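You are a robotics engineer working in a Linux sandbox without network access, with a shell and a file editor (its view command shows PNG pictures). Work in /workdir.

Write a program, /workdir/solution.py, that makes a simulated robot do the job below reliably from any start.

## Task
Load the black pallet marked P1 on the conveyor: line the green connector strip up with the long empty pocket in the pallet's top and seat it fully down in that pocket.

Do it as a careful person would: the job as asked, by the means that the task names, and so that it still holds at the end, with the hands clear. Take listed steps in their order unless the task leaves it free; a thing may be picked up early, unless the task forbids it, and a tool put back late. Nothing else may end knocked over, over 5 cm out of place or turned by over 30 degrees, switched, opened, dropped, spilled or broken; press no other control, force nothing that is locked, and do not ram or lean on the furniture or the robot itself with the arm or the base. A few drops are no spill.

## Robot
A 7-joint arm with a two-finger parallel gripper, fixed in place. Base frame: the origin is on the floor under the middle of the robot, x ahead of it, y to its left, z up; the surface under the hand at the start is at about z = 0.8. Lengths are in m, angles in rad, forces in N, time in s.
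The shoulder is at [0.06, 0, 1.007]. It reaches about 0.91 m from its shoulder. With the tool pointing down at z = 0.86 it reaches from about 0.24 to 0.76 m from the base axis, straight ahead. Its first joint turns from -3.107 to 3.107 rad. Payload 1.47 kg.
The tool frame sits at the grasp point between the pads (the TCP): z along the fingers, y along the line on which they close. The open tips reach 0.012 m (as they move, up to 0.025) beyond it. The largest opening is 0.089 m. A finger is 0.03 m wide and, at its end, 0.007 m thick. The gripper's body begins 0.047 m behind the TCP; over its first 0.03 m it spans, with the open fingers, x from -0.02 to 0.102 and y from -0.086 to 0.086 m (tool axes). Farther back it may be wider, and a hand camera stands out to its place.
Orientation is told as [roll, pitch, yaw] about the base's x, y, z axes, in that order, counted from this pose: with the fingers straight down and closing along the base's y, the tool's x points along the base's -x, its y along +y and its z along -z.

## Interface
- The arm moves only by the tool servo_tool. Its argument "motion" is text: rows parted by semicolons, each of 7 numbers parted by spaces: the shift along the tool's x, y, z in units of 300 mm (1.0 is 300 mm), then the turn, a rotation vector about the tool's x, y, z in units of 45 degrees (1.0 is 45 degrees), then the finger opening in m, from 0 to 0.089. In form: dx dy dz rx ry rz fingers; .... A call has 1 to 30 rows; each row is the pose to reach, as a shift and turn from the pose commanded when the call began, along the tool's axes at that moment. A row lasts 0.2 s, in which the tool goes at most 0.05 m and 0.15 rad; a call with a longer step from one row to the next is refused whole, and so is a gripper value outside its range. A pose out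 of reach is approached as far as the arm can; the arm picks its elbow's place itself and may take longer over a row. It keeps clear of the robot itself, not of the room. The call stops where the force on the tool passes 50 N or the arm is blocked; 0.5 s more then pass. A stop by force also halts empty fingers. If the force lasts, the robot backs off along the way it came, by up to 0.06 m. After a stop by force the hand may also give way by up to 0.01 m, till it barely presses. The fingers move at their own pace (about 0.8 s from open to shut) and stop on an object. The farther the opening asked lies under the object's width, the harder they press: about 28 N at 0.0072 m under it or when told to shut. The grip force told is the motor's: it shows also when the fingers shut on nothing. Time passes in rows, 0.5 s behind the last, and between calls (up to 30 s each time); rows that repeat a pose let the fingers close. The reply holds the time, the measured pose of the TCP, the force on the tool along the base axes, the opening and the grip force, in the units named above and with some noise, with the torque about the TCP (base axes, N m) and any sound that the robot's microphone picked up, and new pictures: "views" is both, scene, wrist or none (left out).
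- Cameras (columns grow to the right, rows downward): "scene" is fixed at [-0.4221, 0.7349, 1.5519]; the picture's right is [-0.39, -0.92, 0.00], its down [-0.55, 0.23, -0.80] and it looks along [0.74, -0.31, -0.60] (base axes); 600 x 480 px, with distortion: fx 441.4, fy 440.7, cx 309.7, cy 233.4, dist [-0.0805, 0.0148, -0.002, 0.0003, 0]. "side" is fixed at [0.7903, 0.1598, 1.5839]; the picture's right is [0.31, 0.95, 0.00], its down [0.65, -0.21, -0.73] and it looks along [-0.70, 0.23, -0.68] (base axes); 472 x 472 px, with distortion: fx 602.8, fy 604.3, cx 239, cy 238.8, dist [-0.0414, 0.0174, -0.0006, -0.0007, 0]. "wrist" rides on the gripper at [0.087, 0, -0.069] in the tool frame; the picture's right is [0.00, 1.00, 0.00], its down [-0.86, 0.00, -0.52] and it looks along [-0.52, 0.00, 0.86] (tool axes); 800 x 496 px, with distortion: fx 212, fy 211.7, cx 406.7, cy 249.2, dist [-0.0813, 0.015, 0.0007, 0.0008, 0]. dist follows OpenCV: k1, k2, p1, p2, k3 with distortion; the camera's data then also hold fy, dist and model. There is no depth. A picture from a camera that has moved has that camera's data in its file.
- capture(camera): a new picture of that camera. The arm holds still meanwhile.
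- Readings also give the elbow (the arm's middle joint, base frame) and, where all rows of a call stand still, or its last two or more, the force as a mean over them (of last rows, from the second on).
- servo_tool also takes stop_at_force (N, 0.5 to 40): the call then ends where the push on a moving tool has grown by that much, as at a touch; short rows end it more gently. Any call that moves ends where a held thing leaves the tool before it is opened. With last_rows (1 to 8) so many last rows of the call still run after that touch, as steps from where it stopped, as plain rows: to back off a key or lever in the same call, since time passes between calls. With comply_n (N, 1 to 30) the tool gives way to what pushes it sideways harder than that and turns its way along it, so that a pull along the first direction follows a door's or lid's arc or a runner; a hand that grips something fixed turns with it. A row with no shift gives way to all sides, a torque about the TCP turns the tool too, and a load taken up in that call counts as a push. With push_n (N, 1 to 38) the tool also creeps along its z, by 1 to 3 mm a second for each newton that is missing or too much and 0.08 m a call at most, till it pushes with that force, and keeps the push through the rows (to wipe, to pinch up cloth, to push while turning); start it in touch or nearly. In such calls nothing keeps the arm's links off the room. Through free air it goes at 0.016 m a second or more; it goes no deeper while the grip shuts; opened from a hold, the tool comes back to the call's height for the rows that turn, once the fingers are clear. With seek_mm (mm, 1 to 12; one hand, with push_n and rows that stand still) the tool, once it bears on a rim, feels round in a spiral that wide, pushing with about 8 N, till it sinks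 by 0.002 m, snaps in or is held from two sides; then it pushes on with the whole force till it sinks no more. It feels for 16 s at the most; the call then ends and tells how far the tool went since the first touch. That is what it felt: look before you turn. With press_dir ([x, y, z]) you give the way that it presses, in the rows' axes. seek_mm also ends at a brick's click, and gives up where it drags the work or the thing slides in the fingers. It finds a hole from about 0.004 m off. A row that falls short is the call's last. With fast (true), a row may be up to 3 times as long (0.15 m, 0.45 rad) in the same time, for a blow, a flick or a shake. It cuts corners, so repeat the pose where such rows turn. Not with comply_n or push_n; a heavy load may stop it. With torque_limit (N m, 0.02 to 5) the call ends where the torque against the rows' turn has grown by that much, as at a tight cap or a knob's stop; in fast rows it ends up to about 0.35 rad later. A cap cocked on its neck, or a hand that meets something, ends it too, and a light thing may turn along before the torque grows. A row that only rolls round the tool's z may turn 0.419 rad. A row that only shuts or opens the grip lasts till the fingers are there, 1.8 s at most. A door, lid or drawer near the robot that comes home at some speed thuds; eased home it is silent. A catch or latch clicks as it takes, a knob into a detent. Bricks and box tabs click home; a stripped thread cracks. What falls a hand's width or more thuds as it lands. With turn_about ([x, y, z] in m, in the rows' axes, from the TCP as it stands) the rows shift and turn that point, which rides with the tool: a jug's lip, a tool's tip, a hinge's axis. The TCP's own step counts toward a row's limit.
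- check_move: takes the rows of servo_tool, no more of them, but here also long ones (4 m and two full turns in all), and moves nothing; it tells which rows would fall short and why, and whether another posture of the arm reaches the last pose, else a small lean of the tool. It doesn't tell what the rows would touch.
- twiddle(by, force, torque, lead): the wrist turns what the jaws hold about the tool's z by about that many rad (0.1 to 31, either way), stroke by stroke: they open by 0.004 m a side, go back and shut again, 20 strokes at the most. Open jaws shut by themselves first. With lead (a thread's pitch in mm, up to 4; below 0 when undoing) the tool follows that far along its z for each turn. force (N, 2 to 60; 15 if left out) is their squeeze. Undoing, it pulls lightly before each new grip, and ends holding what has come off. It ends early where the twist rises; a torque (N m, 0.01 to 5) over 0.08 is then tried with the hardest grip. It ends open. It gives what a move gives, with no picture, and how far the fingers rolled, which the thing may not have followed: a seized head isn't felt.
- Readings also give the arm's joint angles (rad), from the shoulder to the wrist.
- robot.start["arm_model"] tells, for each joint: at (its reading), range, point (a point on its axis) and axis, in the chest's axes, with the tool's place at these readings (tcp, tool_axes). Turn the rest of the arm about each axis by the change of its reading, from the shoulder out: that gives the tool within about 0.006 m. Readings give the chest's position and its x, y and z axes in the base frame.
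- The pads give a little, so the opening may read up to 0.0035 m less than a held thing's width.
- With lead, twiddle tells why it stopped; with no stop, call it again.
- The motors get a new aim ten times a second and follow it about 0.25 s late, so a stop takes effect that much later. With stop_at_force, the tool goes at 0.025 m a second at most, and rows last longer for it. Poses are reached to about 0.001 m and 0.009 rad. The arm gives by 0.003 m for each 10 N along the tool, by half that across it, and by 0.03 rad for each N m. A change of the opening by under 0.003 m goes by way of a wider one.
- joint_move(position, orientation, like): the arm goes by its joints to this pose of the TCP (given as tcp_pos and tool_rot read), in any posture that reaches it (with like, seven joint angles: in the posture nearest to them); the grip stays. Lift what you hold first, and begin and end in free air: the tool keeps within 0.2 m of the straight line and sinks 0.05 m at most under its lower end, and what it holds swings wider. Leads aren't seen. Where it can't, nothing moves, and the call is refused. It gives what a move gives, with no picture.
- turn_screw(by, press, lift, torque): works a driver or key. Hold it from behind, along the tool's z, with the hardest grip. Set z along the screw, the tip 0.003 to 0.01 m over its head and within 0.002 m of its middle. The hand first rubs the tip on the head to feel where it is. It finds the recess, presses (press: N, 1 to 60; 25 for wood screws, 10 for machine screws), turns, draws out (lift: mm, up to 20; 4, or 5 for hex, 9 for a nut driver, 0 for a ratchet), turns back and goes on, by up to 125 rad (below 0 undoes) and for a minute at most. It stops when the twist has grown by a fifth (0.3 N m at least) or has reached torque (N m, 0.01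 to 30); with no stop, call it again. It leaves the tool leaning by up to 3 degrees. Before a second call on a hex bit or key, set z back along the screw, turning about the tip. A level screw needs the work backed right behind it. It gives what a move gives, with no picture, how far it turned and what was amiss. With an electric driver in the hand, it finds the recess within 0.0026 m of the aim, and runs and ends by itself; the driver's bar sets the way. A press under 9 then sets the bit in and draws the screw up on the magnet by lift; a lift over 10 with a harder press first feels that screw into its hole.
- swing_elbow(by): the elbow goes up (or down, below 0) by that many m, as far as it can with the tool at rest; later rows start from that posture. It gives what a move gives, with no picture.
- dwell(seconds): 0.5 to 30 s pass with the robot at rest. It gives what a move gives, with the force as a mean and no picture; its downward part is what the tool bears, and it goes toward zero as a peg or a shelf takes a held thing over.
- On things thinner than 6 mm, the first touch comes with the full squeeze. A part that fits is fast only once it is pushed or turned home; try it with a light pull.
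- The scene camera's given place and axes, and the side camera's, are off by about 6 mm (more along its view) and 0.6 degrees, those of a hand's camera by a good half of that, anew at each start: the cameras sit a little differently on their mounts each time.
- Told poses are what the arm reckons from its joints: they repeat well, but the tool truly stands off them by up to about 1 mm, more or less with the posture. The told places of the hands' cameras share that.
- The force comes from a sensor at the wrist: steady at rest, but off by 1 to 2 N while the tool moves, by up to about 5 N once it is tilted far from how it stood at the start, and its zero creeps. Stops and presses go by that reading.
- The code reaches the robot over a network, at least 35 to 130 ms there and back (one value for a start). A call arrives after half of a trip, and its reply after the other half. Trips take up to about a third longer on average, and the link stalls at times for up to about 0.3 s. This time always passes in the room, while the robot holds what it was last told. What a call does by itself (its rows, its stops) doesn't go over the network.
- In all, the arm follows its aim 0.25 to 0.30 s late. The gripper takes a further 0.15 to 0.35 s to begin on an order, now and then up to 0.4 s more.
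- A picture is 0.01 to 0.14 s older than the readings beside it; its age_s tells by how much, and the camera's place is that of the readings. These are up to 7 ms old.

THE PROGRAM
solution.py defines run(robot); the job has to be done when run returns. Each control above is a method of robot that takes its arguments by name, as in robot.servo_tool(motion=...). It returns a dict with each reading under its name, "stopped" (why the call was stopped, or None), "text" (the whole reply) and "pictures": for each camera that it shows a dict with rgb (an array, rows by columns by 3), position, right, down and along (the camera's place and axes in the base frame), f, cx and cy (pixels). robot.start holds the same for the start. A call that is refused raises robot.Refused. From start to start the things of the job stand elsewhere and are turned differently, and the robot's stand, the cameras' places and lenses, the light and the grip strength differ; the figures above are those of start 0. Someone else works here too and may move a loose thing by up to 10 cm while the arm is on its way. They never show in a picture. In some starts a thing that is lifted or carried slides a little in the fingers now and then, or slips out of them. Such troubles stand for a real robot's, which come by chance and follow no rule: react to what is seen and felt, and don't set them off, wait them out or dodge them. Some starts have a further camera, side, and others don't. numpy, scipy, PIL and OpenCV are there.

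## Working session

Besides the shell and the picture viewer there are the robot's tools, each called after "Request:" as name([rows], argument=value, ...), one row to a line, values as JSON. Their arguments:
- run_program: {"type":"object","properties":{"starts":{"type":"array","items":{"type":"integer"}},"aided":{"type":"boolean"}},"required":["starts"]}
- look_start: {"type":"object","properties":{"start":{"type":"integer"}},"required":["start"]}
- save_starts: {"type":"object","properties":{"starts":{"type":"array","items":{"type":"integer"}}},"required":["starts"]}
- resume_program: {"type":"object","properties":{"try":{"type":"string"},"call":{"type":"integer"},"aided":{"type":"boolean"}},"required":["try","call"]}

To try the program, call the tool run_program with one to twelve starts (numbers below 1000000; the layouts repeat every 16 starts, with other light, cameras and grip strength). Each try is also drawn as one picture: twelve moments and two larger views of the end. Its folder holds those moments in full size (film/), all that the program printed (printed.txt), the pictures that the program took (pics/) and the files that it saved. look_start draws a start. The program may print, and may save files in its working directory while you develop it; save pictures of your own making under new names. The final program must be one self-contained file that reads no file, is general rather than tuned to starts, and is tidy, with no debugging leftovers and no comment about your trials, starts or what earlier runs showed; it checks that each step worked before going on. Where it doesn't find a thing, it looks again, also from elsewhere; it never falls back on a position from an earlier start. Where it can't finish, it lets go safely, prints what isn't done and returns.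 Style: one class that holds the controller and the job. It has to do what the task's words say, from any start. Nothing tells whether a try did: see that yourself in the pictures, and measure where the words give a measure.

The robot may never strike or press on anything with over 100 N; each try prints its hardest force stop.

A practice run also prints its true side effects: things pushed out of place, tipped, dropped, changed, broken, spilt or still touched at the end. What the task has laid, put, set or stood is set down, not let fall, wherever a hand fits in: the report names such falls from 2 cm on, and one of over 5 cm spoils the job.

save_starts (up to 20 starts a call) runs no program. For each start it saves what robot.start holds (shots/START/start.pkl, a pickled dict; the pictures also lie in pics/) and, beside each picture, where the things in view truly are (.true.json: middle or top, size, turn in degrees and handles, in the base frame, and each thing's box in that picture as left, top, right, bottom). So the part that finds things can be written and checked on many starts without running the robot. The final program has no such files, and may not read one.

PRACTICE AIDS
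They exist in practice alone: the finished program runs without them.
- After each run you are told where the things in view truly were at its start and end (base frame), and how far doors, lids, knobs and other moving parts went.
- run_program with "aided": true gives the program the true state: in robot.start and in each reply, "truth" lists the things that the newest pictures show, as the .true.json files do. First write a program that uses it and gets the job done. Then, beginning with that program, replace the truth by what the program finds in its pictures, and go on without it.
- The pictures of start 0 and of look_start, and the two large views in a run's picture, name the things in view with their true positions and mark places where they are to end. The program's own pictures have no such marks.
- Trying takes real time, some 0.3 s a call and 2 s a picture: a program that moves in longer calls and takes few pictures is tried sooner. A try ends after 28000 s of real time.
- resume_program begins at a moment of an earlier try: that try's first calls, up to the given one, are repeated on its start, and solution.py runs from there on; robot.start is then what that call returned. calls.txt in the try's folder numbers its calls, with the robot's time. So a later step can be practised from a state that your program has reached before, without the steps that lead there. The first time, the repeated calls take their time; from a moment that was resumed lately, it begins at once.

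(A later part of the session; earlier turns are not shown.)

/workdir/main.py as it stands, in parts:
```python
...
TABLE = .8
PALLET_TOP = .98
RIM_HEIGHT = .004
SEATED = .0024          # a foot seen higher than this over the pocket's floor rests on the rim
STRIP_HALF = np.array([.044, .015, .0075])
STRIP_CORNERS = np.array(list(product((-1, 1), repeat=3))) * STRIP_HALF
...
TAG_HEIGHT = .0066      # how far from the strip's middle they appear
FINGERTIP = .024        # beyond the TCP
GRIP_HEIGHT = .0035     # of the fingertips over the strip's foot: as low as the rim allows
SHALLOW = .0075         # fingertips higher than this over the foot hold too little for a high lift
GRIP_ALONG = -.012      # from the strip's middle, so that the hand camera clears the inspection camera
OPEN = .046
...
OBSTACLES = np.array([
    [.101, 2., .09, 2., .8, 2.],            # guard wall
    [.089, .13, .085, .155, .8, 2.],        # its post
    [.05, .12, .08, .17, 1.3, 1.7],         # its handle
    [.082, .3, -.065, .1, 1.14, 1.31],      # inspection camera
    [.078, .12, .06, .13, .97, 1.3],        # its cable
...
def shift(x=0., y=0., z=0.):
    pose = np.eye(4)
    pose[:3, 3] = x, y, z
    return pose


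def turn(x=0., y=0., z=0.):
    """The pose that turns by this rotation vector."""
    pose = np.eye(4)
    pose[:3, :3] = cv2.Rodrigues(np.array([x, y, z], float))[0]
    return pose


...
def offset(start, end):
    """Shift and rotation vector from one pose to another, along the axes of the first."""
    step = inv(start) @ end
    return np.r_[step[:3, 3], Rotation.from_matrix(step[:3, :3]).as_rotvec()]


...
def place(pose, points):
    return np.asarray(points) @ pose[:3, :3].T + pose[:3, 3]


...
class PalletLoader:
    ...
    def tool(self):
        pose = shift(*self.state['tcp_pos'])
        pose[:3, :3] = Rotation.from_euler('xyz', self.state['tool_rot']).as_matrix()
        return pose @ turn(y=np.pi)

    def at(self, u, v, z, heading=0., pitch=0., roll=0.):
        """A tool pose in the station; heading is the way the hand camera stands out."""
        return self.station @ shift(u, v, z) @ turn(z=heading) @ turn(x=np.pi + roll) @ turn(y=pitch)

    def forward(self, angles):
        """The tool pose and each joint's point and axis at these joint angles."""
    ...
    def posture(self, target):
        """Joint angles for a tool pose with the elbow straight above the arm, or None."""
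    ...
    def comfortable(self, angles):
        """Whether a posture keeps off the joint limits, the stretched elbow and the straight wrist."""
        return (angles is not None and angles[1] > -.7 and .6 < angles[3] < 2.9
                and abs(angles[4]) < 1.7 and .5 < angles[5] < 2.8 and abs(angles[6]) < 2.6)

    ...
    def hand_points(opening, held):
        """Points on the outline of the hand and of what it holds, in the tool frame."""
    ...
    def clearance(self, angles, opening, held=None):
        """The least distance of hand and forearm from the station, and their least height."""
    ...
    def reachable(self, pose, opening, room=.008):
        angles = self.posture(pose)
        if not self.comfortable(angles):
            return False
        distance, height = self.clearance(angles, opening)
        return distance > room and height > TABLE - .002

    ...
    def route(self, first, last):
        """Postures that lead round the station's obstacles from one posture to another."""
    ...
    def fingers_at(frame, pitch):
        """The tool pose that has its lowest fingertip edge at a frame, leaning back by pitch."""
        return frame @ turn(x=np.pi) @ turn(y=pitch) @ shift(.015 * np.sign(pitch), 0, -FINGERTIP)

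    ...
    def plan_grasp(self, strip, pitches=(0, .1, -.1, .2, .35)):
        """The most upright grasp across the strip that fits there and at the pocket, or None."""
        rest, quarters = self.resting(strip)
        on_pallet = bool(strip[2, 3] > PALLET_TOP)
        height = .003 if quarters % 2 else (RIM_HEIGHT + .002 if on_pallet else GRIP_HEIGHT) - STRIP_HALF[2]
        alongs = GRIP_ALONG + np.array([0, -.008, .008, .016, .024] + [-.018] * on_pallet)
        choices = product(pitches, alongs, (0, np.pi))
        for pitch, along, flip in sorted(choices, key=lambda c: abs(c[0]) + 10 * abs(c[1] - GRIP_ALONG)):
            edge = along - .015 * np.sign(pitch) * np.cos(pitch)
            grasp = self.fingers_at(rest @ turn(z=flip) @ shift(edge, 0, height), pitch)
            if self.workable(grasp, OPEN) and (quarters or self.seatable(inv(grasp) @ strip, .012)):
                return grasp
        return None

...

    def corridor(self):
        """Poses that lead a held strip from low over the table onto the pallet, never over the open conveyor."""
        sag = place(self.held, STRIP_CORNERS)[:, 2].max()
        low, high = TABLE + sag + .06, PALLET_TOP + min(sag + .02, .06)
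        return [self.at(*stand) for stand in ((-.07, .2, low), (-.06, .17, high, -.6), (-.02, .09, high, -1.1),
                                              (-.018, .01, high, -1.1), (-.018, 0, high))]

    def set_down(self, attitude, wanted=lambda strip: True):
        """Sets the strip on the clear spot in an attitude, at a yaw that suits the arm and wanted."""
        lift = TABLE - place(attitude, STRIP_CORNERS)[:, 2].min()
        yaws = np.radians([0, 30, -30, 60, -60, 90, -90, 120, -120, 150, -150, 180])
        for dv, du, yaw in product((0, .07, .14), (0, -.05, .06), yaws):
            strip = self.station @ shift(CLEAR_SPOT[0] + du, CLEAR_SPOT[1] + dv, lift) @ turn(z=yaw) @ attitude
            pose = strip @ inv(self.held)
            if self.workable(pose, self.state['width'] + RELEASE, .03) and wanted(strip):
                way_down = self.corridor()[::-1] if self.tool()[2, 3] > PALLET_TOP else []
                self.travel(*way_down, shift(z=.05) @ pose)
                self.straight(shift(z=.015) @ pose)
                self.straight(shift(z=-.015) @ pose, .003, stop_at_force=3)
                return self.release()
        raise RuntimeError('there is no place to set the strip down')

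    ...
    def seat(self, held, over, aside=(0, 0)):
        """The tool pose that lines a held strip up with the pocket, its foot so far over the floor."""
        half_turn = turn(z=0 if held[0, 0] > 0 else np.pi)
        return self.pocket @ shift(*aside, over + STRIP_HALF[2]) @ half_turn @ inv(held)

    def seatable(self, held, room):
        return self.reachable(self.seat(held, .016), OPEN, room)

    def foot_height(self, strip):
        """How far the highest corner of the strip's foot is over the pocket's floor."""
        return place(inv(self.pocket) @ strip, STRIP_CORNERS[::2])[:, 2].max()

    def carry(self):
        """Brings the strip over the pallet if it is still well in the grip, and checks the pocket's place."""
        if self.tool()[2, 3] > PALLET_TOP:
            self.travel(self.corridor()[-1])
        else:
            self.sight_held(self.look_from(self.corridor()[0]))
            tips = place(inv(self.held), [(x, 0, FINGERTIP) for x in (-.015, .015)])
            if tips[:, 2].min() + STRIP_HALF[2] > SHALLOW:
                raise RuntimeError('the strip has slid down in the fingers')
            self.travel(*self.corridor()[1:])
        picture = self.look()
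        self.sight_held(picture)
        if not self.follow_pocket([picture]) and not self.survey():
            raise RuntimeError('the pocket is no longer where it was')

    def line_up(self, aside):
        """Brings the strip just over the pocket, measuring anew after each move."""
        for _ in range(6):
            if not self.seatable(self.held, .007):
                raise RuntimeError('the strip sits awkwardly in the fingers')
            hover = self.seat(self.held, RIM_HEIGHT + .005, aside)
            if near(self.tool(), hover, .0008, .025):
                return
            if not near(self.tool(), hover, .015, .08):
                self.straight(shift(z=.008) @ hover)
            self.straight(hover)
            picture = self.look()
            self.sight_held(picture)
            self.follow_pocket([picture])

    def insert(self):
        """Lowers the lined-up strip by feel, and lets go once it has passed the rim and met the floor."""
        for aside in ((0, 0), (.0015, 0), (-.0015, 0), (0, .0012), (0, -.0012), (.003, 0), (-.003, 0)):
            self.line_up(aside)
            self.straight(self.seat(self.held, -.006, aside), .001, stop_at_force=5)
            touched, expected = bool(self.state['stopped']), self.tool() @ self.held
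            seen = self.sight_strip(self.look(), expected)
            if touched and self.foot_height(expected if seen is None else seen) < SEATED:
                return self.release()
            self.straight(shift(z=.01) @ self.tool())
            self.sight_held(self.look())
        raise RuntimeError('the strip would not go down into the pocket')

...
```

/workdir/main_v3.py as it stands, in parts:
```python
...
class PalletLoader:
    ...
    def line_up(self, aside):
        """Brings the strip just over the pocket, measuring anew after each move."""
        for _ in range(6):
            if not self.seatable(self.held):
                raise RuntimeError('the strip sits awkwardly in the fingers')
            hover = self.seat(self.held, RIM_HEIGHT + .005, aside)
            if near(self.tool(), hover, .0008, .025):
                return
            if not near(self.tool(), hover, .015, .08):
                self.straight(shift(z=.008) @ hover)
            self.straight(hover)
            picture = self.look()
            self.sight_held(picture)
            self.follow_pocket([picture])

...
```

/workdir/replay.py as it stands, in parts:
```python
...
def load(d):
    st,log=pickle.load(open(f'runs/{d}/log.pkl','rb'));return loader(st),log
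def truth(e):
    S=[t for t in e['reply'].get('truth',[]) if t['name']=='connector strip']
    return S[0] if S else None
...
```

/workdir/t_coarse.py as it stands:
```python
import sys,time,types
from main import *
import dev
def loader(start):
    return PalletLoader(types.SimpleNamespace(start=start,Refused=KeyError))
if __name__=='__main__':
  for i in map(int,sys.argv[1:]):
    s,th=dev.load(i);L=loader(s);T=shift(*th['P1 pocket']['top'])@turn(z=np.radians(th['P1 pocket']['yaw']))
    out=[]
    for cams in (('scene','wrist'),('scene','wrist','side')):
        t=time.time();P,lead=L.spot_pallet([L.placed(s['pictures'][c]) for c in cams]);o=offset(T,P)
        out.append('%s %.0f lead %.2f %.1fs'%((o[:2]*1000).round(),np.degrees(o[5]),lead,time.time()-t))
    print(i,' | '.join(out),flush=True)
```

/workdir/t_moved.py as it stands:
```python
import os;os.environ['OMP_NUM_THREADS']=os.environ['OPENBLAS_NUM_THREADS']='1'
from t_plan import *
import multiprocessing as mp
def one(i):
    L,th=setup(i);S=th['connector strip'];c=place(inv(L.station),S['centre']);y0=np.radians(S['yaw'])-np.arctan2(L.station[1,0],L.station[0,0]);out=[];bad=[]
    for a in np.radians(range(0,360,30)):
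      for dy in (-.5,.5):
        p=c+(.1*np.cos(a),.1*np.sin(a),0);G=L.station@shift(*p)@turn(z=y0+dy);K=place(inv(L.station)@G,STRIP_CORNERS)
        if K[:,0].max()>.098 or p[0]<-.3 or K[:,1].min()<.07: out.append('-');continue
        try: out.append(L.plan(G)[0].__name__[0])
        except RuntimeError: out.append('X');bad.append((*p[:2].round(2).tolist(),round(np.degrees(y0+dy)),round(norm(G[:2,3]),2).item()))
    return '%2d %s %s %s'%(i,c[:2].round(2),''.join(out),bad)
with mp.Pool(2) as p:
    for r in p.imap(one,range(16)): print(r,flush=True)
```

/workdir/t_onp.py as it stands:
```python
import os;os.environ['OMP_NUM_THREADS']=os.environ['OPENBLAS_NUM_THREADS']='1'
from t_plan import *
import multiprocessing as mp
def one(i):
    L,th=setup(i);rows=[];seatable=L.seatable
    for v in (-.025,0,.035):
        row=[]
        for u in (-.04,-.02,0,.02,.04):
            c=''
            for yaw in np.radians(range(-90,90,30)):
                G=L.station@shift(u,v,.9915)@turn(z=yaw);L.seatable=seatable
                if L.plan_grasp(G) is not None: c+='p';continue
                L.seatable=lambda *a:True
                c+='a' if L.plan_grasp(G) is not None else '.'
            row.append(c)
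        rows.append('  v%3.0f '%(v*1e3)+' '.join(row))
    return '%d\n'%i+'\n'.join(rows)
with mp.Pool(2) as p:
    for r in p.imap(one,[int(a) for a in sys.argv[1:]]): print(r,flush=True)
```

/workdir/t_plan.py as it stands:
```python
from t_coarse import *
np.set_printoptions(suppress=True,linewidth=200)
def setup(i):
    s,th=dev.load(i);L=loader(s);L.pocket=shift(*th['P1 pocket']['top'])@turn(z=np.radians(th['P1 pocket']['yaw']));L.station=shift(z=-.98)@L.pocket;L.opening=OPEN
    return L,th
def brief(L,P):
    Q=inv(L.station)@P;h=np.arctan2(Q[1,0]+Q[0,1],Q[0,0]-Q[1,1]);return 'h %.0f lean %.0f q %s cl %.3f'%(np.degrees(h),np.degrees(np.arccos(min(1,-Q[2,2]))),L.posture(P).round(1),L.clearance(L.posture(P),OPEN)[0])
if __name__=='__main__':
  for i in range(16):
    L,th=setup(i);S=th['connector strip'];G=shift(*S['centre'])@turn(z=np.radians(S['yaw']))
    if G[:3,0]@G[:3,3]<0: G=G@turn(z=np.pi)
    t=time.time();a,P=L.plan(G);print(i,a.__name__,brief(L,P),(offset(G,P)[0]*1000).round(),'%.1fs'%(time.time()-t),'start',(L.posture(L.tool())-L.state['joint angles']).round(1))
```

```bash
cd /workdir && python - <<'EOF'
from replay import *
L,log=load('016_start111')
for k in (28,29,31,33,34):
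    e=log[k-1] if k!=34 else log[33]
    L.state=e['state'];L.pocket=e['pocket'];L.station=shift(z=-L.pocket[2,3])@L.pocket;H=e['held']
    if H is None: continue
    P=L.seat(H,.016);q=L.posture(P);print(k,e['stack'],(H[:3,3]*1e3).round(1),np.degrees(offset(turn(x=np.pi),H)[3:]).round(1),None if q is None else (q.round(2),np.round(L.clearance(q,OPEN),4),L.comfortable(q)))
    if q is not None:
        hand=place(inv(L.station)@P,L.hand_points(OPEN,None))[:,None];gap=np.maximum(OBSTACLES[:,0::2]-hand,hand-OBSTACLES[:,1::2]);d=norm(np.maximum(gap,0),axis=2)+np.minimum(gap.max(axis=2),0)
        i,j=np.unravel_index(d.argmin(),d.shape);print('   nearest',L.hand_points(OPEN,None)[i],j,d.min().round(4))
EOF
```

```text
28 ['fetch', 'pick', 'straight'] [-12.    0.3  20.7] [ 0.  -0.1  0.4] (array([ 0.94,  0.86,  0.  ,  0.61, -0.  ,  1.68,  0.17]), array([0.0153, 1.0009]), np.True_)
   nearest [ 0.085  0.017 -0.1  ] 3 0.0152
29 [] [-12.    0.3  20.7] [ 0.  -0.1  0.4] (array([ 0.94,  0.86,  0.  ,  0.61, -0.  ,  1.68,  0.17]), array([0.0153, 1.0009]), np.True_)
   nearest [ 0.085  0.017 -0.1  ] 3 0.0152
31 ['carry'] [-11.3  -1.   20.2] [ 0.7  0.2 -0.4] (array([ 0.94,  0.83,  0.  ,  0.65, -0.01,  1.65,  0.16]), array([0.0151, 1.    ]), np.True_)
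   nearest [ 0.085  0.017 -0.1  ] 3 0.0151
33 ['carry'] [-11.2  -0.1  20.2] [ 0.  -0.2 -0.3] (array([ 0.94,  0.85,  0.  ,  0.63, -0.  ,  1.67,  0.16]), array([0.0158, 1.0004]), np.True_)
   nearest [ 0.085  0.017 -0.1  ] 3 0.0158
34 ['straight'] [-11.   -0.   19.8] [ 0.1 -0.5 -0.4] (array([ 0.94,  0.87,  0.  ,  0.59, -0.  ,  1.69,  0.16]), array([0.0167, 0.9998]), np.False_)
   nearest [ 0.085  0.017 -0.1  ] 3 0.0166
```

```bash
cd /workdir && python - <<'EOF'
s=open('main.py').read()
def rep(a,b):
    global s
    assert s.count(a)==1,a
    s=s.replace(a,b)
rep("FINGERTIP = .024        # beyond the TCP\n","FINGERTIP = .025        # beyond the TCP\nTIP_CORNERS = np.array([(-.015, 0, FINGERTIP), (.015, 0, FINGERTIP)])\n")
rep("GRIP_HEIGHT = .0035     # of the fingertips over the strip's foot: as low as the rim allows\n",
    "GRIP_HEIGHT = .0028     # of the fingertips over the strip's foot\n")
rep("SHALLOW = .0075 ","SHALLOW = .0068 ")
rep("(RIM_HEIGHT + .002 if on_pallet else GRIP_HEIGHT)","(RIM_HEIGHT + .0015 if on_pallet else GRIP_HEIGHT)")
rep('''            tips = place(inv(self.held), [(x, 0, FINGERTIP) for x in (-.015, .015)])
            if tips[:, 2].min() + STRIP_HALF[2] > SHALLOW:
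''','''            if place(inv(self.held), TIP_CORNERS)[:, 2].min() + STRIP_HALF[2] > SHALLOW:
''')
rep('''    def seatable(self, held, room):
        return self.reachable(self.seat(held, .016), OPEN, room)
''','''    def seatable(self, held, spare=0.):
        """Whether the hand can bring a held strip to the pocket, and a spare distance beyond it."""
        return self.reachable(self.seat(held, .016, (spare, 0)), OPEN, .007)
''')
rep("self.seatable(inv(grasp) @ strip, .012)","self.seatable(inv(grasp) @ strip, .006)")
rep("self.seatable(self.held, .007)","self.seatable(self.held)")
rep('''        """Lowers the lined-up strip by feel, and lets go once it has passed the rim and met the floor."""''',
    '''        """Lowers the lined-up strip by feel into the pocket, till it meets the floor or the fingertips the rim."""''')
rep('''            if touched and self.foot_height(expected if seen is None else seen) < SEATED:
''','''            tips_on_rim = place(inv(self.pocket) @ self.tool(), TIP_CORNERS)[:, 2].min() < RIM_HEIGHT + .001
            if touched and self.foot_height(expected if seen is None else seen) < (RIM_HEIGHT if tips_on_rim else SEATED):
''')
open('main.py','w').write(s)
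EOF
awk 'length>120{print FNR": "length}' main.py; sed -n '/def insert/,/def seated/p' main.py; python t_plan.py | cut -c1-80;  python t_onp.py 3 7; python t_moved.py
```

```text
907: 122
    def insert(self):
        """Lowers the lined-up strip by feel into the pocket, till it meets the floor or the fingertips the rim."""
        for aside in ((0, 0), (.0015, 0), (-.0015, 0), (0, .0012), (0, -.0012), (.003, 0), (-.003, 0)):
            self.line_up(aside)
            self.straight(self.seat(self.held, -.006, aside), .001, stop_at_force=5)
            touched, expected = bool(self.state['stopped']), self.tool() @ self.held
            seen = self.sight_strip(self.look(), expected)
            tips_on_rim = place(inv(self.pocket) @ self.tool(), TIP_CORNERS)[:, 2].min() < RIM_HEIGHT + .001
            if touched and self.foot_height(expected if seen is None else seen) < (RIM_HEIGHT if tips_on_rim else SEATED):
                return self.release()
            self.straight(shift(z=.01) @ self.tool())
            self.sight_held(self.look())
        raise RuntimeError('the strip would not go down into the pocket')

    def seated(self, strip):
0 pick h 72 lean 0 q [ 1.6  0.8  0.   1.4 -0.   1.  -0.5] cl 0.117 -12.0 0.0s st
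1 slide h 35 lean 17 q [ 1.4  1.   0.   1.  -0.   0.9  0.1] cl 0.011 0.0 0.6s st
2 slide h 140 lean 0 q [ 0.1  0.5  0.   1.8 -0.   0.9 -2.4] cl 0.009 -18.0 0.2s 
3 pick h -58 lean 0 q [ 1.4  0.7  0.   1.5 -0.   1.   1.7] cl 0.084 -12.0 0.0s s
4 pick h 41 lean 0 q [1.6 0.5 0.  1.8 0.  0.9 0.1] cl 0.145 -12.0 0.0s start [ 0
5 pick h 48 lean 0 q [0.9 0.2 0.  2.2 0.  0.7 0.1] cl 0.118 -12.0 0.0s start [-0
6 pick h 91 lean 0 q [ 1.4  0.7  0.   1.4  0.   1.  -1. ] cl 0.046 -12.0 0.0s st
7 pick h -50 lean 0 q [ 1.4  0.3  0.   2.1 -0.   0.8  1.5] cl 0.167 -12.0 0.0s s
8 pick h 97 lean 0 q [ 1.4  0.5  0.   1.8  0.   0.9 -1. ] cl 0.081 -12.0 0.0s st
9 pick h 66 lean 0 q [ 1.3  0.   0.   2.5 -0.   0.7 -0.6] cl 0.079 -12.0 0.0s st
10 slide h 93 lean 34 q [ 1.6  1.1  0.   0.8  0.6  0.9 -1.2] cl 0.107 -2.0 0.7s 
11 slide h 101 lean 17 q [ 1.6  1.1  0.   0.8  0.3  1.1 -1.1] cl 0.053 6.0 0.4s 
12 pick h -24 lean 0 q [ 1.6  0.6  0.   1.7 -0.   0.9  1.2] cl 0.096 -12.0 0.0s 
13 pick h 156 lean 6 q [ 0.7  0.8  0.   1.3 -0.1  1.  -2. ] cl 0.008 10.0 0.0s s
14 pick h 83 lean 0 q [ 1.1  0.5  0.   1.7 -0.   0.9 -1.1] cl 0.048 -12.0 0.0s s
15 slide h 83 lean 0 q [ 1.4  0.2  0.   2.2  0.   0.7 -0.9] cl 0.016 18.0 0.2s s
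3
  v-25 pppppp pppppp pppppp .ppppp ...p.p
  v  0 pppppp pppppp pppppp .ppppp ...p.p
  v 35 pppppp pppppp pppppp .ppppp ...p..
7
  v-25 pppppp pppppp pppppp .ppppp ...p.p
  v  0 pppppp pppppp pppppp .ppppp ...p.p
  v 35 pppppp pppppp pppppp .ppppp ...p..
 0 [-0.08  0.47] pspppppppppppppppppppppp []
 1 [0.01 0.31] ----s-sspspppppppppps--- []
 2 [0.04 0.39] ------ssppppppppppps---- []
 3 [-0.14  0.26] pppppppppppppppppppppppp []
 4 [-0.13  0.36] pppppppppppppppppppppppp []
 5 [-0.24  0.32] pppppppppp------pppppppp []
 6 [-0.02  0.23] ----psppppppppppppsssp-- []
 7 [-0.23  0.35] pppppppppp------pppppppp []
 8 [-0.09  0.26] pppppppppppppppppppppppp []
 9 [-0.2   0.27] pppppppppppppppppppppppp []
10 [-0.08  0.61] sXXXXXsssspspppppppppsss [(0.02, 0.61, 122, 0.87), (0.01, 0.66, 64, 0.89), (0.01, 0.66, 122, 0.89), (-0.03, 0.69, 64, 0.89), (-0.03, 0.69, 122, 0.89)]
11 [-0.06  0.42] sssssssspspsppppppppppss []
12 [-0.13  0.28] pppppppppppppppppppppppp []
13 [0.03 0.32] ------spppppppppppps---- []
14 [-0.04  0.2 ] -spspppppppppppp------ss []
15 [-0.26  0.14] sspppppp---------------- []
```

```bash
cd /workdir && python - <<'EOF'
s=open('main.py').read()
a='''            tips_on_rim = place(inv(self.pocket) @ self.tool(), TIP_CORNERS)[:, 2].min() < RIM_HEIGHT + .001
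            if touched and self.foot_height(expected if seen is None else seen) < (RIM_HEIGHT if tips_on_rim else SEATED):
'''
b='''            tips = place(inv(self.pocket) @ self.tool(), TIP_CORNERS)[:, 2].min()
            limit = RIM_HEIGHT if tips < RIM_HEIGHT + .001 else SEATED
            if touched and self.foot_height(expected if seen is None else seen) < limit:
'''
assert a in s;open('main.py','w').write(s.replace(a,b))
EOF
(cat main.py tracer.py scen.py; echo "POOL=['flip','flip','rollp','rollm','d10','d08','d065','d065','d05','rimX','rimy'];COUNT=3") > solution.py
```

```text
(no output)
```

Request:
run_program(starts=[224,226,227,230,231,237,239,61], aided=true)

```text
start 224: the program ran to its end; ended at 326 s after 228 calls; force stops 0; side effects: none; picture: runs/017_start224/film.png
truly, at the start (base frame, m): connector strip middle [0.054, 0.659, 0.807], turned -63.0 degrees; P1 pocket top [0.444, 0.386, 0.98], turned 45.0 degrees; left end switch plunger middle [0.289, 0.242, 0.954], slid to -0.0 (shut 0.0, open 0.004); workpiece pallet middle [0.434, 0.386, 0.959], turned 45.0 degrees
truly, at the end (base frame, m): connector strip middle [0.445, 0.387, 0.987], turned -135.0 degrees; P1 pocket top [0.445, 0.386, 0.98], turned 45.0 degrees; workpiece pallet middle [0.434, 0.386, 0.959], turned 45.0 degrees; left end switch plunger middle [0.289, 0.242, 0.954], slid to -0.0 (shut 0.0, open 0.004); press lever middle [0.602, 0.084, 1.114], turned to -0.0 degrees (shut 0.0, open 100.0); tester lid middle [0.73, 0.26, 0.863], turned to -0.0 degrees (shut 0.0, open 100.0); press ram middle [0.598, 0.032, 0.995], slid to 0.0 (shut 0.0, open 0.052); test button middle [0.818, 0.24, 0.847], slid to -0.0 (shut 0.0, open 0.004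)
truly, parts that move: left end switch plunger slides from 0 (shut) to 4 (open) mm: -0 at the start, -0 to -0 on the way, -0 at the end; press lever turns from 0 (shut) to 100 (open) degrees: -0 at the start, -0 to -0 on the way, -0 at the end; press ram slides from 0 (shut) to 52 (open) mm: 0 at the start, 0 to 0 on the way, 0 at the end; tester lid turns from 0 (shut) to 100 (open) degrees: -0 at the start, -0 to -0 on the way, -0 at the end; test button slides from 0 (shut) to 4 (open) mm: -0 at the start, -0 to -0 on the way, -0 at the end
d08: [ 72. 230. 807.] yaw 86 tilt 0 -> True steps 4 calls 31-83: [  1.  -1. 987.] yaw 0 tilt 0
d05: [ -9.  44. 989.] yaw -64 tilt 6 -> True steps 2 calls 97-128: [ -0.  -0. 987.] yaw 0 tilt 0
flip: [-140.  299.  807.] yaw -90 tilt 180 -> True steps 3 calls 181-228: [  1.  -0. 987.] yaw 0 tilt 0

start 226: the program ran to its end; ended at 416 s after 290 calls; force stops 0; side effects: none; picture: runs/017_start226/film.png
truly, at the start (base frame, m): connector strip middle [0.629, 0.047, 0.807], turned -100.0 degrees; P1 pocket top [0.588, -0.341, 0.98], turned 0.0 degrees; left end switch plunger middle [0.375, -0.333, 0.954], slid to -0.0 (shut 0.0, open 0.004)
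truly, at the end (base frame, m): connector strip middle [0.587, -0.342, 0.987], turned 0.0 degrees; P1 pocket top [0.588, -0.341, 0.98], turned 0.0 degrees; workpiece pallet middle [0.58, -0.334, 0.959], turned 0.0 degrees; left end switch plunger middle [0.375, -0.333, 0.954], slid to -0.0 (shut 0.0, open 0.004); press lever middle [0.485, -0.666, 1.114], turned to -0.0 degrees (shut 0.0, open 100.0); tester lid middle [0.7, -0.633, 0.863], turned to -0.0 degrees (shut 0.0, open 100.0); press ram middle [0.445, -0.7, 0.995], slid to 0.0 (shut 0.0, open 0.052); test button middle [0.748, -0.709, 0.847], slid to -0.0 (shut 0.0, open 0.004)
truly, parts that move: left end switch plunger slides from 0 (shut) to 4 (open) mm: -0 at the start, -0 to -0 on the way, -0 at the end; press lever turns from 0 (shut) to 100 (open) degrees: -0 at the start, -0 to -0 on the way, -0 at the end; press ram slides from 0 (shut) to 52 (open) mm: 0 at the start, 0 to 0 on the way, 0 at the end; tester lid turns from 0 (shut) to 100 (open) degrees: -0 at the start, -0 to -0 on the way, -0 at the end; test button slides from 0 (shut) to 4 (open) mm: -0 at the start, -0 to -0 on the way, -0 at the end
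d10: [-85. 290. 807.] yaw -60 tilt 180 -> True steps 4 calls 51-116: [ -0.   0. 987.] yaw 0 tilt 0
rimy: [  1.   3. 990.] yaw 0 tilt 10 -> True steps 2 calls 133-169: [  1.   0. 987.] yaw 0 tilt 0
flip: [-122.  292.  807.] yaw 60 tilt 180 -> True steps 4 calls 224-290: [ -0.  -1. 987.] yaw 0 tilt 0

start 227: the program ran to its end; ended at 386 s after 270 calls; force stops 0; side effects: none; picture: runs/017_start227/film.png
truly, at the start (base frame, m): connector strip middle [0.163, 0.611, 0.807], turned -13.0 degrees; P1 pocket top [0.445, 0.528, 0.98], turned 45.0 degrees; workpiece pallet middle [0.434, 0.527, 0.959], turned 45.0 degrees
truly, at the end (base frame, m): connector strip middle [0.444, 0.528, 0.987], turned -135.0 degrees; P1 pocket top [0.445, 0.528, 0.98], turned 45.0 degrees; workpiece pallet middle [0.434, 0.527, 0.959], turned 45.0 degrees; left end switch plunger middle [0.289, 0.383, 0.954], slid to -0.0 (shut 0.0, open 0.004); press lever middle [0.602, 0.225, 1.114], turned to -0.0 degrees (shut 0.0, open 100.0); tester lid middle [0.73, 0.401, 0.863], turned to -0.0 degrees (shut 0.0, open 100.0); press ram middle [0.598, 0.173, 0.995], slid to 0.0 (shut 0.0, open 0.052); test button middle [0.818, 0.381, 0.847], slid to -0.0 (shut 0.0, open 0.004)
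truly, parts that move: press lever turns from 0 (shut) to 100 (open) degrees: -0 at the start, -0 to -0 on the way, -0 at the end; press ram slides from 0 (shut) to 52 (open) mm: 0 at the start, 0 to 0 on the way, 0 at the end; tester lid turns from 0 (shut) to 100 (open) degrees: -0 at the start, -0 to -0 on the way, -0 at the end; left end switch plunger slides from 0 (shut) to 4 (open) mm: -0 at the start, -0 to -0 on the way, -0 at the end; test button slides from 0 (shut) to 4 (open) mm: -0 at the start, -0 to -0 on the way, -0 at the end
Setback: the strip slipped out of the fingers.
rollp: [-38. 227. 807.] yaw 35 tilt 180 -> True steps 8 calls 33-131: [  1.  -0. 987.] yaw -0 tilt 0
d065: [ -6.  47. 989.] yaw -64 tilt 6 -> True steps 5 calls 145-202: [  1.  -1. 987.] yaw -0 tilt 0
d065: [-129.  196.  815.] yaw -14 tilt 90 -> True steps 3 calls 216-270: [ -0.  -0. 987.] yaw -0 tilt 0

start 230: the program ran to its end; ended at 343 s after 263 calls; force stops 0; side effects: none; picture: runs/017_start230/film.png
truly, at the start (base frame, m): connector strip middle [0.163, 0.642, 0.807], turned -44.0 degrees; P1 pocket top [0.338, 0.492, 0.98], turned 45.0 degrees
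truly, at the end (base frame, m): connector strip middle [0.339, 0.493, 0.987], turned -135.0 degrees; P1 pocket top [0.338, 0.493, 0.98], turned 45.0 degrees; workpiece pallet middle [0.328, 0.492, 0.959], turned 45.0 degrees; left end switch plunger middle [0.182, 0.348, 0.954], slid to -0.0 (shut 0.0, open 0.004); press lever middle [0.496, 0.19, 1.114], turned to -0.0 degrees (shut 0.0, open 100.0); tester lid middle [0.624, 0.366, 0.863], turned to -0.0 degrees (shut 0.0, open 100.0); press ram middle [0.491, 0.138, 0.995], slid to 0.0 (shut 0.0, open 0.052); test button middle [0.712, 0.346, 0.847], slid to -0.0 (shut 0.0, open 0.004)
truly, parts that move: press lever turns from 0 (shut) to 100 (open) degrees: -0 at the start, -0 to -0 on the way, -0 at the end; press ram slides from 0 (shut) to 52 (open) mm: 0 at the start, 0 to 0 on the way, 0 at the end; tester lid turns from 0 (shut) to 100 (open) degrees: -0 at the start, -0 to -0 on the way, -0 at the end; left end switch plunger slides from 0 (shut) to 4 (open) mm: -0 at the start, -0 to -0 on the way, -0 at the end; test button slides from 0 (shut) to 4 (open) mm: -0 at the start, -0 to -0 on the way, -0 at the end
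d065: [-65. 226. 807.] yaw 41 tilt 0 -> True steps 4 calls 40-93: [ -0.   1. 987.] yaw -0 tilt 0
d08: [-135.  287.  815.] yaw -50 tilt 90 -> True steps 3 calls 107-145: [ -1.   1. 987.] yaw -0 tilt 0
Setback: the strip slipped out of the fingers.
Setback: the strip slipped out of the fingers.
Setback: the strip slipped out of the fingers.
flip: [-170.  275.  807.] yaw -31 tilt 0 -> True steps 2 calls 235-263: [  0.   1. 987.] yaw -0 tilt 0

start 231: the program ran to its end; ended at 451 s after 316 calls; force stops 0; side effects: none; picture: runs/017_start231/film.png
truly, at the start (base frame, m): connector strip middle [0.141, 0.504, 0.807], turned 175.0 degrees; P1 pocket top [0.551, 0.422, 0.98], turned 45.0 degrees; press lever middle [0.708, 0.119, 1.114], turned to -0.0 degrees (shut 0.0, open 100.0); workpiece pallet middle [0.54, 0.421, 0.959], turned 45.0 degrees; press ram middle [0.704, 0.067, 0.995], slid to 0.0 (shut 0.0, open 0.052)
truly, at the end (base frame, m): connector strip middle [0.551, 0.422, 0.987], turned -135.0 degrees; P1 pocket top [0.551, 0.422, 0.98], turned 45.0 degrees; workpiece pallet middle [0.54, 0.421, 0.959], turned 45.0 degrees; left end switch plunger middle [0.395, 0.277, 0.954], slid to -0.0 (shut 0.0, open 0.004); press lever middle [0.708, 0.119, 1.114], turned to -0.0 degrees (shut 0.0, open 100.0); tester lid middle [0.836, 0.295, 0.863], turned to -0.0 degrees (shut 0.0, open 100.0); press ram middle [0.704, 0.067, 0.995], slid to 0.0 (shut 0.0, open 0.052); test button middle [0.924, 0.275, 0.847], slid to -0.0 (shut 0.0, open 0.004)
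truly, parts that move: press lever turns from 0 (shut) to 100 (open) degrees: -0 at the start, -0 to -0 on the way, -0 at the end; press ram slides from 0 (shut) to 52 (open) mm: 0 at the start, 0 to 0 on the way, 0 at the end; tester lid turns from 0 (shut) to 100 (open) degrees: -0 at the start, -0 to -0 on the way, -0 at the end; left end switch plunger slides from 0 (shut) to 4 (open) mm: -0 at the start, -0 to -0 on the way, -0 at the end; test button slides from 0 (shut) to 4 (open) mm: -0 at the start, -0 to -0 on the way, -0 at the end
d08: [ 46. 317. 815.] yaw 53 tilt 90 -> True steps 3 calls 41-88: [ -1.   0. 987.] yaw 1 tilt 0
flip: [-139.  295.  807.] yaw -89 tilt 180 -> True steps 4 calls 141-201: [ -1.   0. 987.] yaw 1 tilt 0
flip: [-141.  297.  807.] yaw 90 tilt 180 -> True steps 4 calls 254-316: [ -1.   0. 987.] yaw 1 tilt 0

start 237: the program ran to its end; ended at 278 s after 201 calls; force stops 0; side effects: none; picture: runs/017_start237/film.png
truly, at the start (base frame, m): connector strip middle [0.571, 0.431, 0.807], turned -24.0 degrees; P1 pocket top [0.538, 0.109, 0.98], turned 0.0 degrees; left end switch plunger middle [0.325, 0.117, 0.954], slid to -0.0 (shut 0.0, open 0.004); workpiece pallet middle [0.53, 0.116, 0.959], turned 0.0 degrees
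truly, at the end (base frame, m): connector strip middle [0.536, 0.109, 0.987], turned 0.0 degrees; P1 pocket top [0.538, 0.109, 0.98], turned 0.0 degrees; workpiece pallet middle [0.53, 0.116, 0.959], turned 0.0 degrees; left end switch plunger middle [0.325, 0.117, 0.954], slid to -0.0 (shut 0.0, open 0.004); press lever middle [0.435, -0.216, 1.114], turned to -0.0 degrees (shut 0.0, open 100.0); tester lid middle [0.65, -0.183, 0.863], turned to -0.0 degrees (shut 0.0, open 100.0); press ram middle [0.395, -0.25, 0.995], slid to 0.0 (shut 0.0, open 0.052); test button middle [0.698, -0.259, 0.847], slid to -0.0 (shut 0.0, open 0.004)
truly, parts that move: left end switch plunger slides from 0 (shut) to 4 (open) mm: -0 at the start, -0 to -0 on the way, -0 at the end; press lever turns from 0 (shut) to 100 (open) degrees: -0 at the start, -0 to -0 on the way, -0 at the end; press ram slides from 0 (shut) to 52 (open) mm: 0 at the start, 0 to 0 on the way, 0 at the end; tester lid turns from 0 (shut) to 100 (open) degrees: -0 at the start, -0 to -0 on the way, -0 at the end; test button slides from 0 (shut) to 4 (open) mm: -0 at the start, -0 to -0 on the way, -0 at the end
d05: [-10.  45. 990.] yaw -62 tilt 6 -> True steps 2 calls 33-63: [ -1.   1. 987.] yaw 0 tilt 0
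d065: [-10.  53. 989.] yaw -63 tilt 6 -> True steps 2 calls 77-103: [ -1.   1. 987.] yaw 0 tilt 0
rollm: [-76. 187. 807.] yaw 50 tilt 180 -> True steps 4 calls 119-201: [ -3.   1. 987.] yaw 0 tilt 0

start 239: the program ran to its end; ended at 408 s after 298 calls; force stops 0; side effects: none; picture: runs/017_start239/film.png
truly, at the start (base frame, m): connector strip middle [0.164, 0.443, 0.807], turned 128.0 degrees; P1 pocket top [0.445, 0.528, 0.98], turned 45.0 degrees
truly, at the end (base frame, m): connector strip middle [0.445, 0.527, 0.987], turned 45.0 degrees; P1 pocket top [0.445, 0.528, 0.98], turned 45.0 degrees; workpiece pallet middle [0.434, 0.527, 0.959], turned 45.0 degrees; left end switch plunger middle [0.289, 0.383, 0.954], slid to -0.0 (shut 0.0, open 0.004); press lever middle [0.602, 0.225, 1.114], turned to -0.0 degrees (shut 0.0, open 100.0); tester lid middle [0.73, 0.401, 0.863], turned to -0.0 degrees (shut 0.0, open 100.0); press ram middle [0.598, 0.173, 0.995], slid to 0.0 (shut 0.0, open 0.052); test button middle [0.818, 0.381, 0.847], slid to -0.0 (shut 0.0, open 0.004)
truly, parts that move: press lever turns from 0 (shut) to 100 (open) degrees: -0 at the start, -0 to -0 on the way, -0 at the end; press ram slides from 0 (shut) to 52 (open) mm: 0 at the start, 0 to 0 on the way, 0 at the end; tester lid turns from 0 (shut) to 100 (open) degrees: -0 at the start, -0 to -0 on the way, -0 at the end; left end switch plunger slides from 0 (shut) to 4 (open) mm: -0 at the start, -0 to -0 on the way, -0 at the end; test button slides from 0 (shut) to 4 (open) mm: -0 at the start, -0 to -0 on the way, -0 at the end
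rollp: [-162.  181.  807.] yaw 28 tilt 0 -> True steps 4 calls 41-91: [  0.  -1. 987.] yaw 0 tilt 0
d10: [-183.  195.  807.] yaw 47 tilt 180 -> True steps 9 calls 105-232: [  0.  -1. 987.] yaw 0 tilt 0
rimX: [  4.   0. 990.] yaw 0 tilt 3 -> True steps 3 calls 249-298: [ -1.  -1. 987.] yaw 0 tilt 0

start 61: the program ran to its end; ended at 502 s after 370 calls; force stops 1, the hardest at 50 N; side effects: none; picture: runs/017_start61/film.png
truly, at the start (base frame, m): connector strip middle [0.571, 0.431, 0.807], turned -24.0 degrees; P1 pocket top [0.538, 0.109, 0.98], turned 0.0 degrees
truly, at the end (base frame, m): connector strip middle [0.538, 0.108, 0.987], turned -180.0 degrees; P1 pocket top [0.538, 0.108, 0.98], turned 0.0 degrees; workpiece pallet middle [0.53, 0.115, 0.959], turned 0.0 degrees; left end switch plunger middle [0.325, 0.117, 0.954], slid to -0.0 (shut 0.0, open 0.004); press lever middle [0.435, -0.216, 1.114], turned to -0.0 degrees (shut 0.0, open 100.0); tester lid middle [0.65, -0.183, 0.863], turned to -0.0 degrees (shut 0.0, open 100.0); press ram middle [0.395, -0.25, 0.995], slid to 0.0 (shut 0.0, open 0.052); test button middle [0.698, -0.259, 0.847], slid to -0.0 (shut 0.0, open 0.004)
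truly, parts that move: press lever turns from 0 (shut) to 100 (open) degrees: -0 at the start, -0 to -0 on the way, -0 at the end; press ram slides from 0 (shut) to 52 (open) mm: 0 at the start, 0 to 0 on the way, 0 at the end; tester lid turns from 0 (shut) to 100 (open) degrees: -0 at the start, -0 to -0 on the way, -0 at the end; left end switch plunger slides from 0 (shut) to 4 (open) mm: -0 at the start, -0 to -0 on the way, -0 at the end; test button slides from 0 (shut) to 4 (open) mm: -0 at the start, -0 to -0 on the way, -0 at the end
Setback: the strip slipped out of the fingers.
Setback: the strip slipped out of the fingers.
Setback: the strip slipped out of the fingers.
flip: [-159.  292.  807.] yaw -60 tilt 180 -> True steps 5 calls 93-157: [ -1.   0. 987.] yaw 0 tilt 0
d08: [ 50. 223. 807.] yaw 78 tilt 0 -> True steps 5 calls 171-241: [  0.  -1. 987.] yaw 0 tilt 0
rollp: [-46. 183. 807.] yaw -18 tilt 0 -> True steps 8 calls 253-370: [  0.  -1. 987.] yaw 0 tilt 0
```

```bash
cd /workdir && cp main.py solution.py && grep -n "passed\|stopped on its way\|blocked\|leant" runs/017_*/trace.txt | cut -c1-260 | head; python - <<'EOF'
from replay import *
L,log=load('017_start61')
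for k,e in enumerate(log,1):
    r=e['reply']
    if r.get('stopped') and 'changed' not in r['stopped'] and 'left the tool' not in r['stopped']:
        print(k,e['stack'],r['stopped'],r['force'],r['ft_torque'],r['width'],r['time_s'])
        for j in range(k-8,k+4):
            f=log[j-1];L.state=f['state'];st=shift(z=-f['pocket'][2,3])@f['pocket'];T=inv(st)@L.tool();S=truth(f) if f['kind']=='capture' else None
            print('  ',j,f['kind'][:5],'/'.join(f['stack']),(T[:3,3]*1e3).round(),'z',T[:3,2].round(2),'x',T[:3,0].round(2),f['reply'].get('force'),f['reply'].get('width'),S and ((place(inv(st),S['centre'])*1e3).round(),S['yaw'],S['tilt']),(f['reply'].get('stopped') or '')[:30])
EOF
```

```text
210 ['carry', 'travel'] stopped in row 17: the force on the tool passed its limit at 50 N (the readings are from after the stop); the commanded pose is now the measured one [-0.2, -0.3, -0.1] [0.04, -0.04, 0.0] 0.0 311.4
   202 servo fetch/pick/straight [-56. 154. 851.] z [ 0.25 -0.23 -0.94] x [ 0.68 -0.65  0.34] [-0.7, -0.6, -1.0] 0.046 None 
   203 servo fetch/pick/straight [-56. 155. 832.] z [ 0.25 -0.24 -0.94] x [ 0.69 -0.64  0.35] [-0.5, -0.5, -0.7] 0.046 None 
   204 captu fetch/pick [-56. 155. 832.] z [ 0.25 -0.24 -0.94] x [ 0.69 -0.64  0.35] None None (array([-36., 134., 807.]), -43.0, 0) 
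   205 servo fetch/pick/set_fingers [-56. 155. 832.] z [ 0.25 -0.24 -0.94] x [ 0.69 -0.64  0.35] [-0.6, -0.7, -0.5] 0.03 None 
   206 servo fetch/pick/straight [-67. 165. 889.] z [ 0.25 -0.24 -0.94] x [ 0.69 -0.64  0.35] [-0.5, -0.5, -1.2] 0.03 None 
   207 captu  [-67. 165. 889.] z [ 0.25 -0.24 -0.94] x [ 0.69 -0.64  0.35] None None (array([-46., 145., 865.]), -43.0, 0) 
   208 servo carry/travel [-69. 200. 916.] z [-0.  0. -1.] x [ 1.   -0.01 -0.  ] [-0.3, -0.3, -0.6] 0.03 None 
   209 captu carry [-69. 200. 916.] z [-0.  0. -1.] x [ 1.   -0.01 -0.  ] None None (array([-51., 199., 883.]), 0.0, 21) 
   210 servo carry/travel [ -17.    3. 1039.] z [-0.01  0.01 -1.  ] x [ 0.73 -0.68 -0.01] [-0.2, -0.3, -0.1] 0.0 None stopped in row 17: the force o
   211 servo set_fingers [ -17.    4. 1038.] z [-0.01  0.01 -1.  ] x [ 0.73 -0.68 -0.01] [-0.4, 0.0, -0.5] 0.046 None 
   212 captu find_strip [ -17.    4. 1038.] z [-0.01  0.01 -1.  ] x [ 0.73 -0.68 -0.01] None None (array([-51.,  46., 987.]), 3.0, 0) 
   213 servo find_strip/travel [-121.  250. 1050.] z [ 0.   -0.01 -1.  ] x [ 1. -0.  0.] [-0.5, -0.2, -0.4] 0.046 None 
```

```bash
cd /workdir && python - <<'EOF'
s=open('main.py').read()
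a=s.index("    def corridor(self):");b=s.index("    def set_down(self")
s=s[:a]+'''    def corridor(self):
        """Poses that lead a held strip, level, from the table onto the pallet, never over the open conveyor."""
        pitch = np.clip(np.arctan(self.held[2, 0] / self.held[0, 0]), -.1, .4)
        sag = place(turn(y=pitch), np.r_[place(self.held, STRIP_CORNERS), TIP_CORNERS])[:, 2].max()
        low, high = TABLE + sag + .06, PALLET_TOP + sag + .025
        end = -.018 if sag < .036 else -.04      # a higher hand has to keep back from the inspection camera
        stands = [(-.07, .2, low, 0), (-.06, .17, high, -.6), (-.02, .09, high, -1.1),
                  (end, .01, high, -1.1), (end, 0, high, 0)]
        return [self.at(*stand, pitch) for stand in stands]

'''+s[b:]
open('main.py','w').write(s)
EOF
cat > t_cor.py <<'EOF'
import os;os.environ['OMP_NUM_THREADS']=os.environ['OPENBLAS_NUM_THREADS']='1'
from t_plan import *
import multiprocessing as mp
def one(i):
    L,th=setup(i);L.state={**L.state,'width':.03};out=[]
    for pitch,along,extra,side in ((0,-.012,0,0),(-.1,-.012,0,0),(.35,-.02,0,0),(.35,.012,0,0),(0,-.012,-.35,0),(0,-.012,0,1),(0,-.012,-1.,0)):
        G=turn(x=side*np.pi/2);h=.003 if side else GRIP_HEIGHT-STRIP_HALF[2]
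        grasp=L.fingers_at(shift(along-.015*np.sign(pitch)*np.cos(pitch),0,h),pitch)
        L.held=shift(z=.02)@turn(y=extra)@shift(z=-.02)@inv(grasp)@G
        C=L.corridor();Q=[L.posture(c) for c in C]
        if any(q is None for q in Q): out.append('IK');continue
        path=[Q[0]]
        try:
            for q in Q[1:]: path+=L.route(path[-1],q)
        except RuntimeError: out.append('ROUTE');continue
        A=np.concatenate([np.linspace(a,b,15) for a,b in zip(path,path[1:])]);cl=min(L.clearance(a,.03,L.held)[0] for a in A)
        K=[place(inv(L.station)@L.forward(a)[0]@L.held,STRIP_CORNERS) for a in A];low=min(k[:,2].min() for k in K if k[:,1].min()<.085)
        tilt=np.degrees(np.arcsin((C[-1]@L.held)[2,0]))
        out.append('%d cl%2.0f over%2.0f e%.2f t%3.0f'%(len(path),cl*1e3,(low-.98)*1e3,A[:,3].min(),tilt))
    return '%2d '%i+' | '.join(out)
with mp.Pool(2) as p:
    for r in p.imap(one,(0,1,2,3,5,6,7,9,10,13)): print(r,flush=True)
EOF
python t_cor.py
```

```text
 0 5 cl15 over25 e1.63 t  0 | 5 cl15 over24 e1.51 t  0 | 5 cl18 over15 e1.74 t -0 | 5 cl18 over17 e1.74 t -0 | 5 cl18 over18 e1.75 t -0 | 5 cl14 over25 e1.58 t  0 | 5 cl19 over14 e1.69 t-34
 1 5 cl15 over25 e1.07 t  0 | 5 cl15 over24 e0.96 t  0 | 5 cl17 over17 e1.12 t -0 | 5 cl17 over19 e1.12 t -0 | 5 cl17 over20 e1.13 t -0 | 5 cl14 over25 e1.01 t  0 | 5 cl22 over17 e1.02 t-34
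 2 5 cl15 over25 e1.16 t  0 | 5 cl15 over24 e0.95 t  0 | 5 cl19 over15 e1.63 t -0 | 5 cl19 over18 e1.63 t -0 | 5 cl19 over18 e1.64 t -0 | 5 cl14 over25 e1.24 t  0 | 5 cl20 over15 e1.70 t-34
 3 5 cl15 over25 e0.75 t  0 | 5 cl14 over25 e0.53 t  0 | 5 cl16 over17 e0.94 t -0 | 5 cl16 over19 e0.94 t -0 | 5 cl16 over19 e0.95 t -0 | 5 cl14 over25 e0.60 t  0 | 5 cl22 over17 e0.83 t-34
 5 5 cl15 over25 e1.64 t  0 | 5 cl15 over24 e1.58 t  0 | 5 cl18 over15 e1.71 t -0 | 5 cl18 over18 e1.71 t -0 | 5 cl18 over18 e1.72 t -0 | 5 cl14 over25 e1.60 t  0 | 5 cl20 over15 e1.65 t-34
 6 5 cl16 over25 e1.37 t  0 | 5 cl15 over24 e1.30 t  0 | 5 cl17 over17 e1.40 t -0 | 5 cl17 over19 e1.40 t -0 | 5 cl17 over19 e1.41 t -0 | 5 cl14 over25 e1.32 t  0 | 5 cl22 over17 e1.32 t-34
 7 5 cl15 over25 e1.03 t  0 | 5 cl15 over24 e0.68 t  0 | 5 cl17 over15 e1.32 t -0 | 5 cl17 over18 e1.32 t -0 | 5 cl17 over18 e1.32 t -0 | 5 cl14 over25 e0.98 t  0 | 5 cl20 over15 e1.27 t-34
 9 5 cl15 over25 e1.64 t  0 | 5 cl15 over24 e1.50 t  0 | 5 cl18 over15 e1.80 t -0 | 5 cl18 over17 e1.80 t -0 | 5 cl18 over17 e1.81 t -0 | 5 cl14 over25 e1.61 t  0 | 5 cl19 over14 e1.76 t-34
10 5 cl15 over25 e1.36 t  0 | 5 cl15 over24 e1.21 t  0 | 5 cl18 over15 e1.51 t -0 | 5 cl18 over18 e1.51 t -0 | 5 cl18 over18 e1.52 t -0 | 5 cl14 over25 e1.31 t  0 | 5 cl20 over15 e1.46 t-34
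13 5 cl15 over25 e1.76 t  0 | 5 cl15 over24 e1.71 t  0 | 5 cl18 over16 e1.78 t -0 | 5 cl18 over18 e1.78 t -0 | 5 cl18 over19 e1.79 t -0 | 5 cl14 over25 e1.72 t  0 | 5 cl21 over16 e1.72 t-34
```

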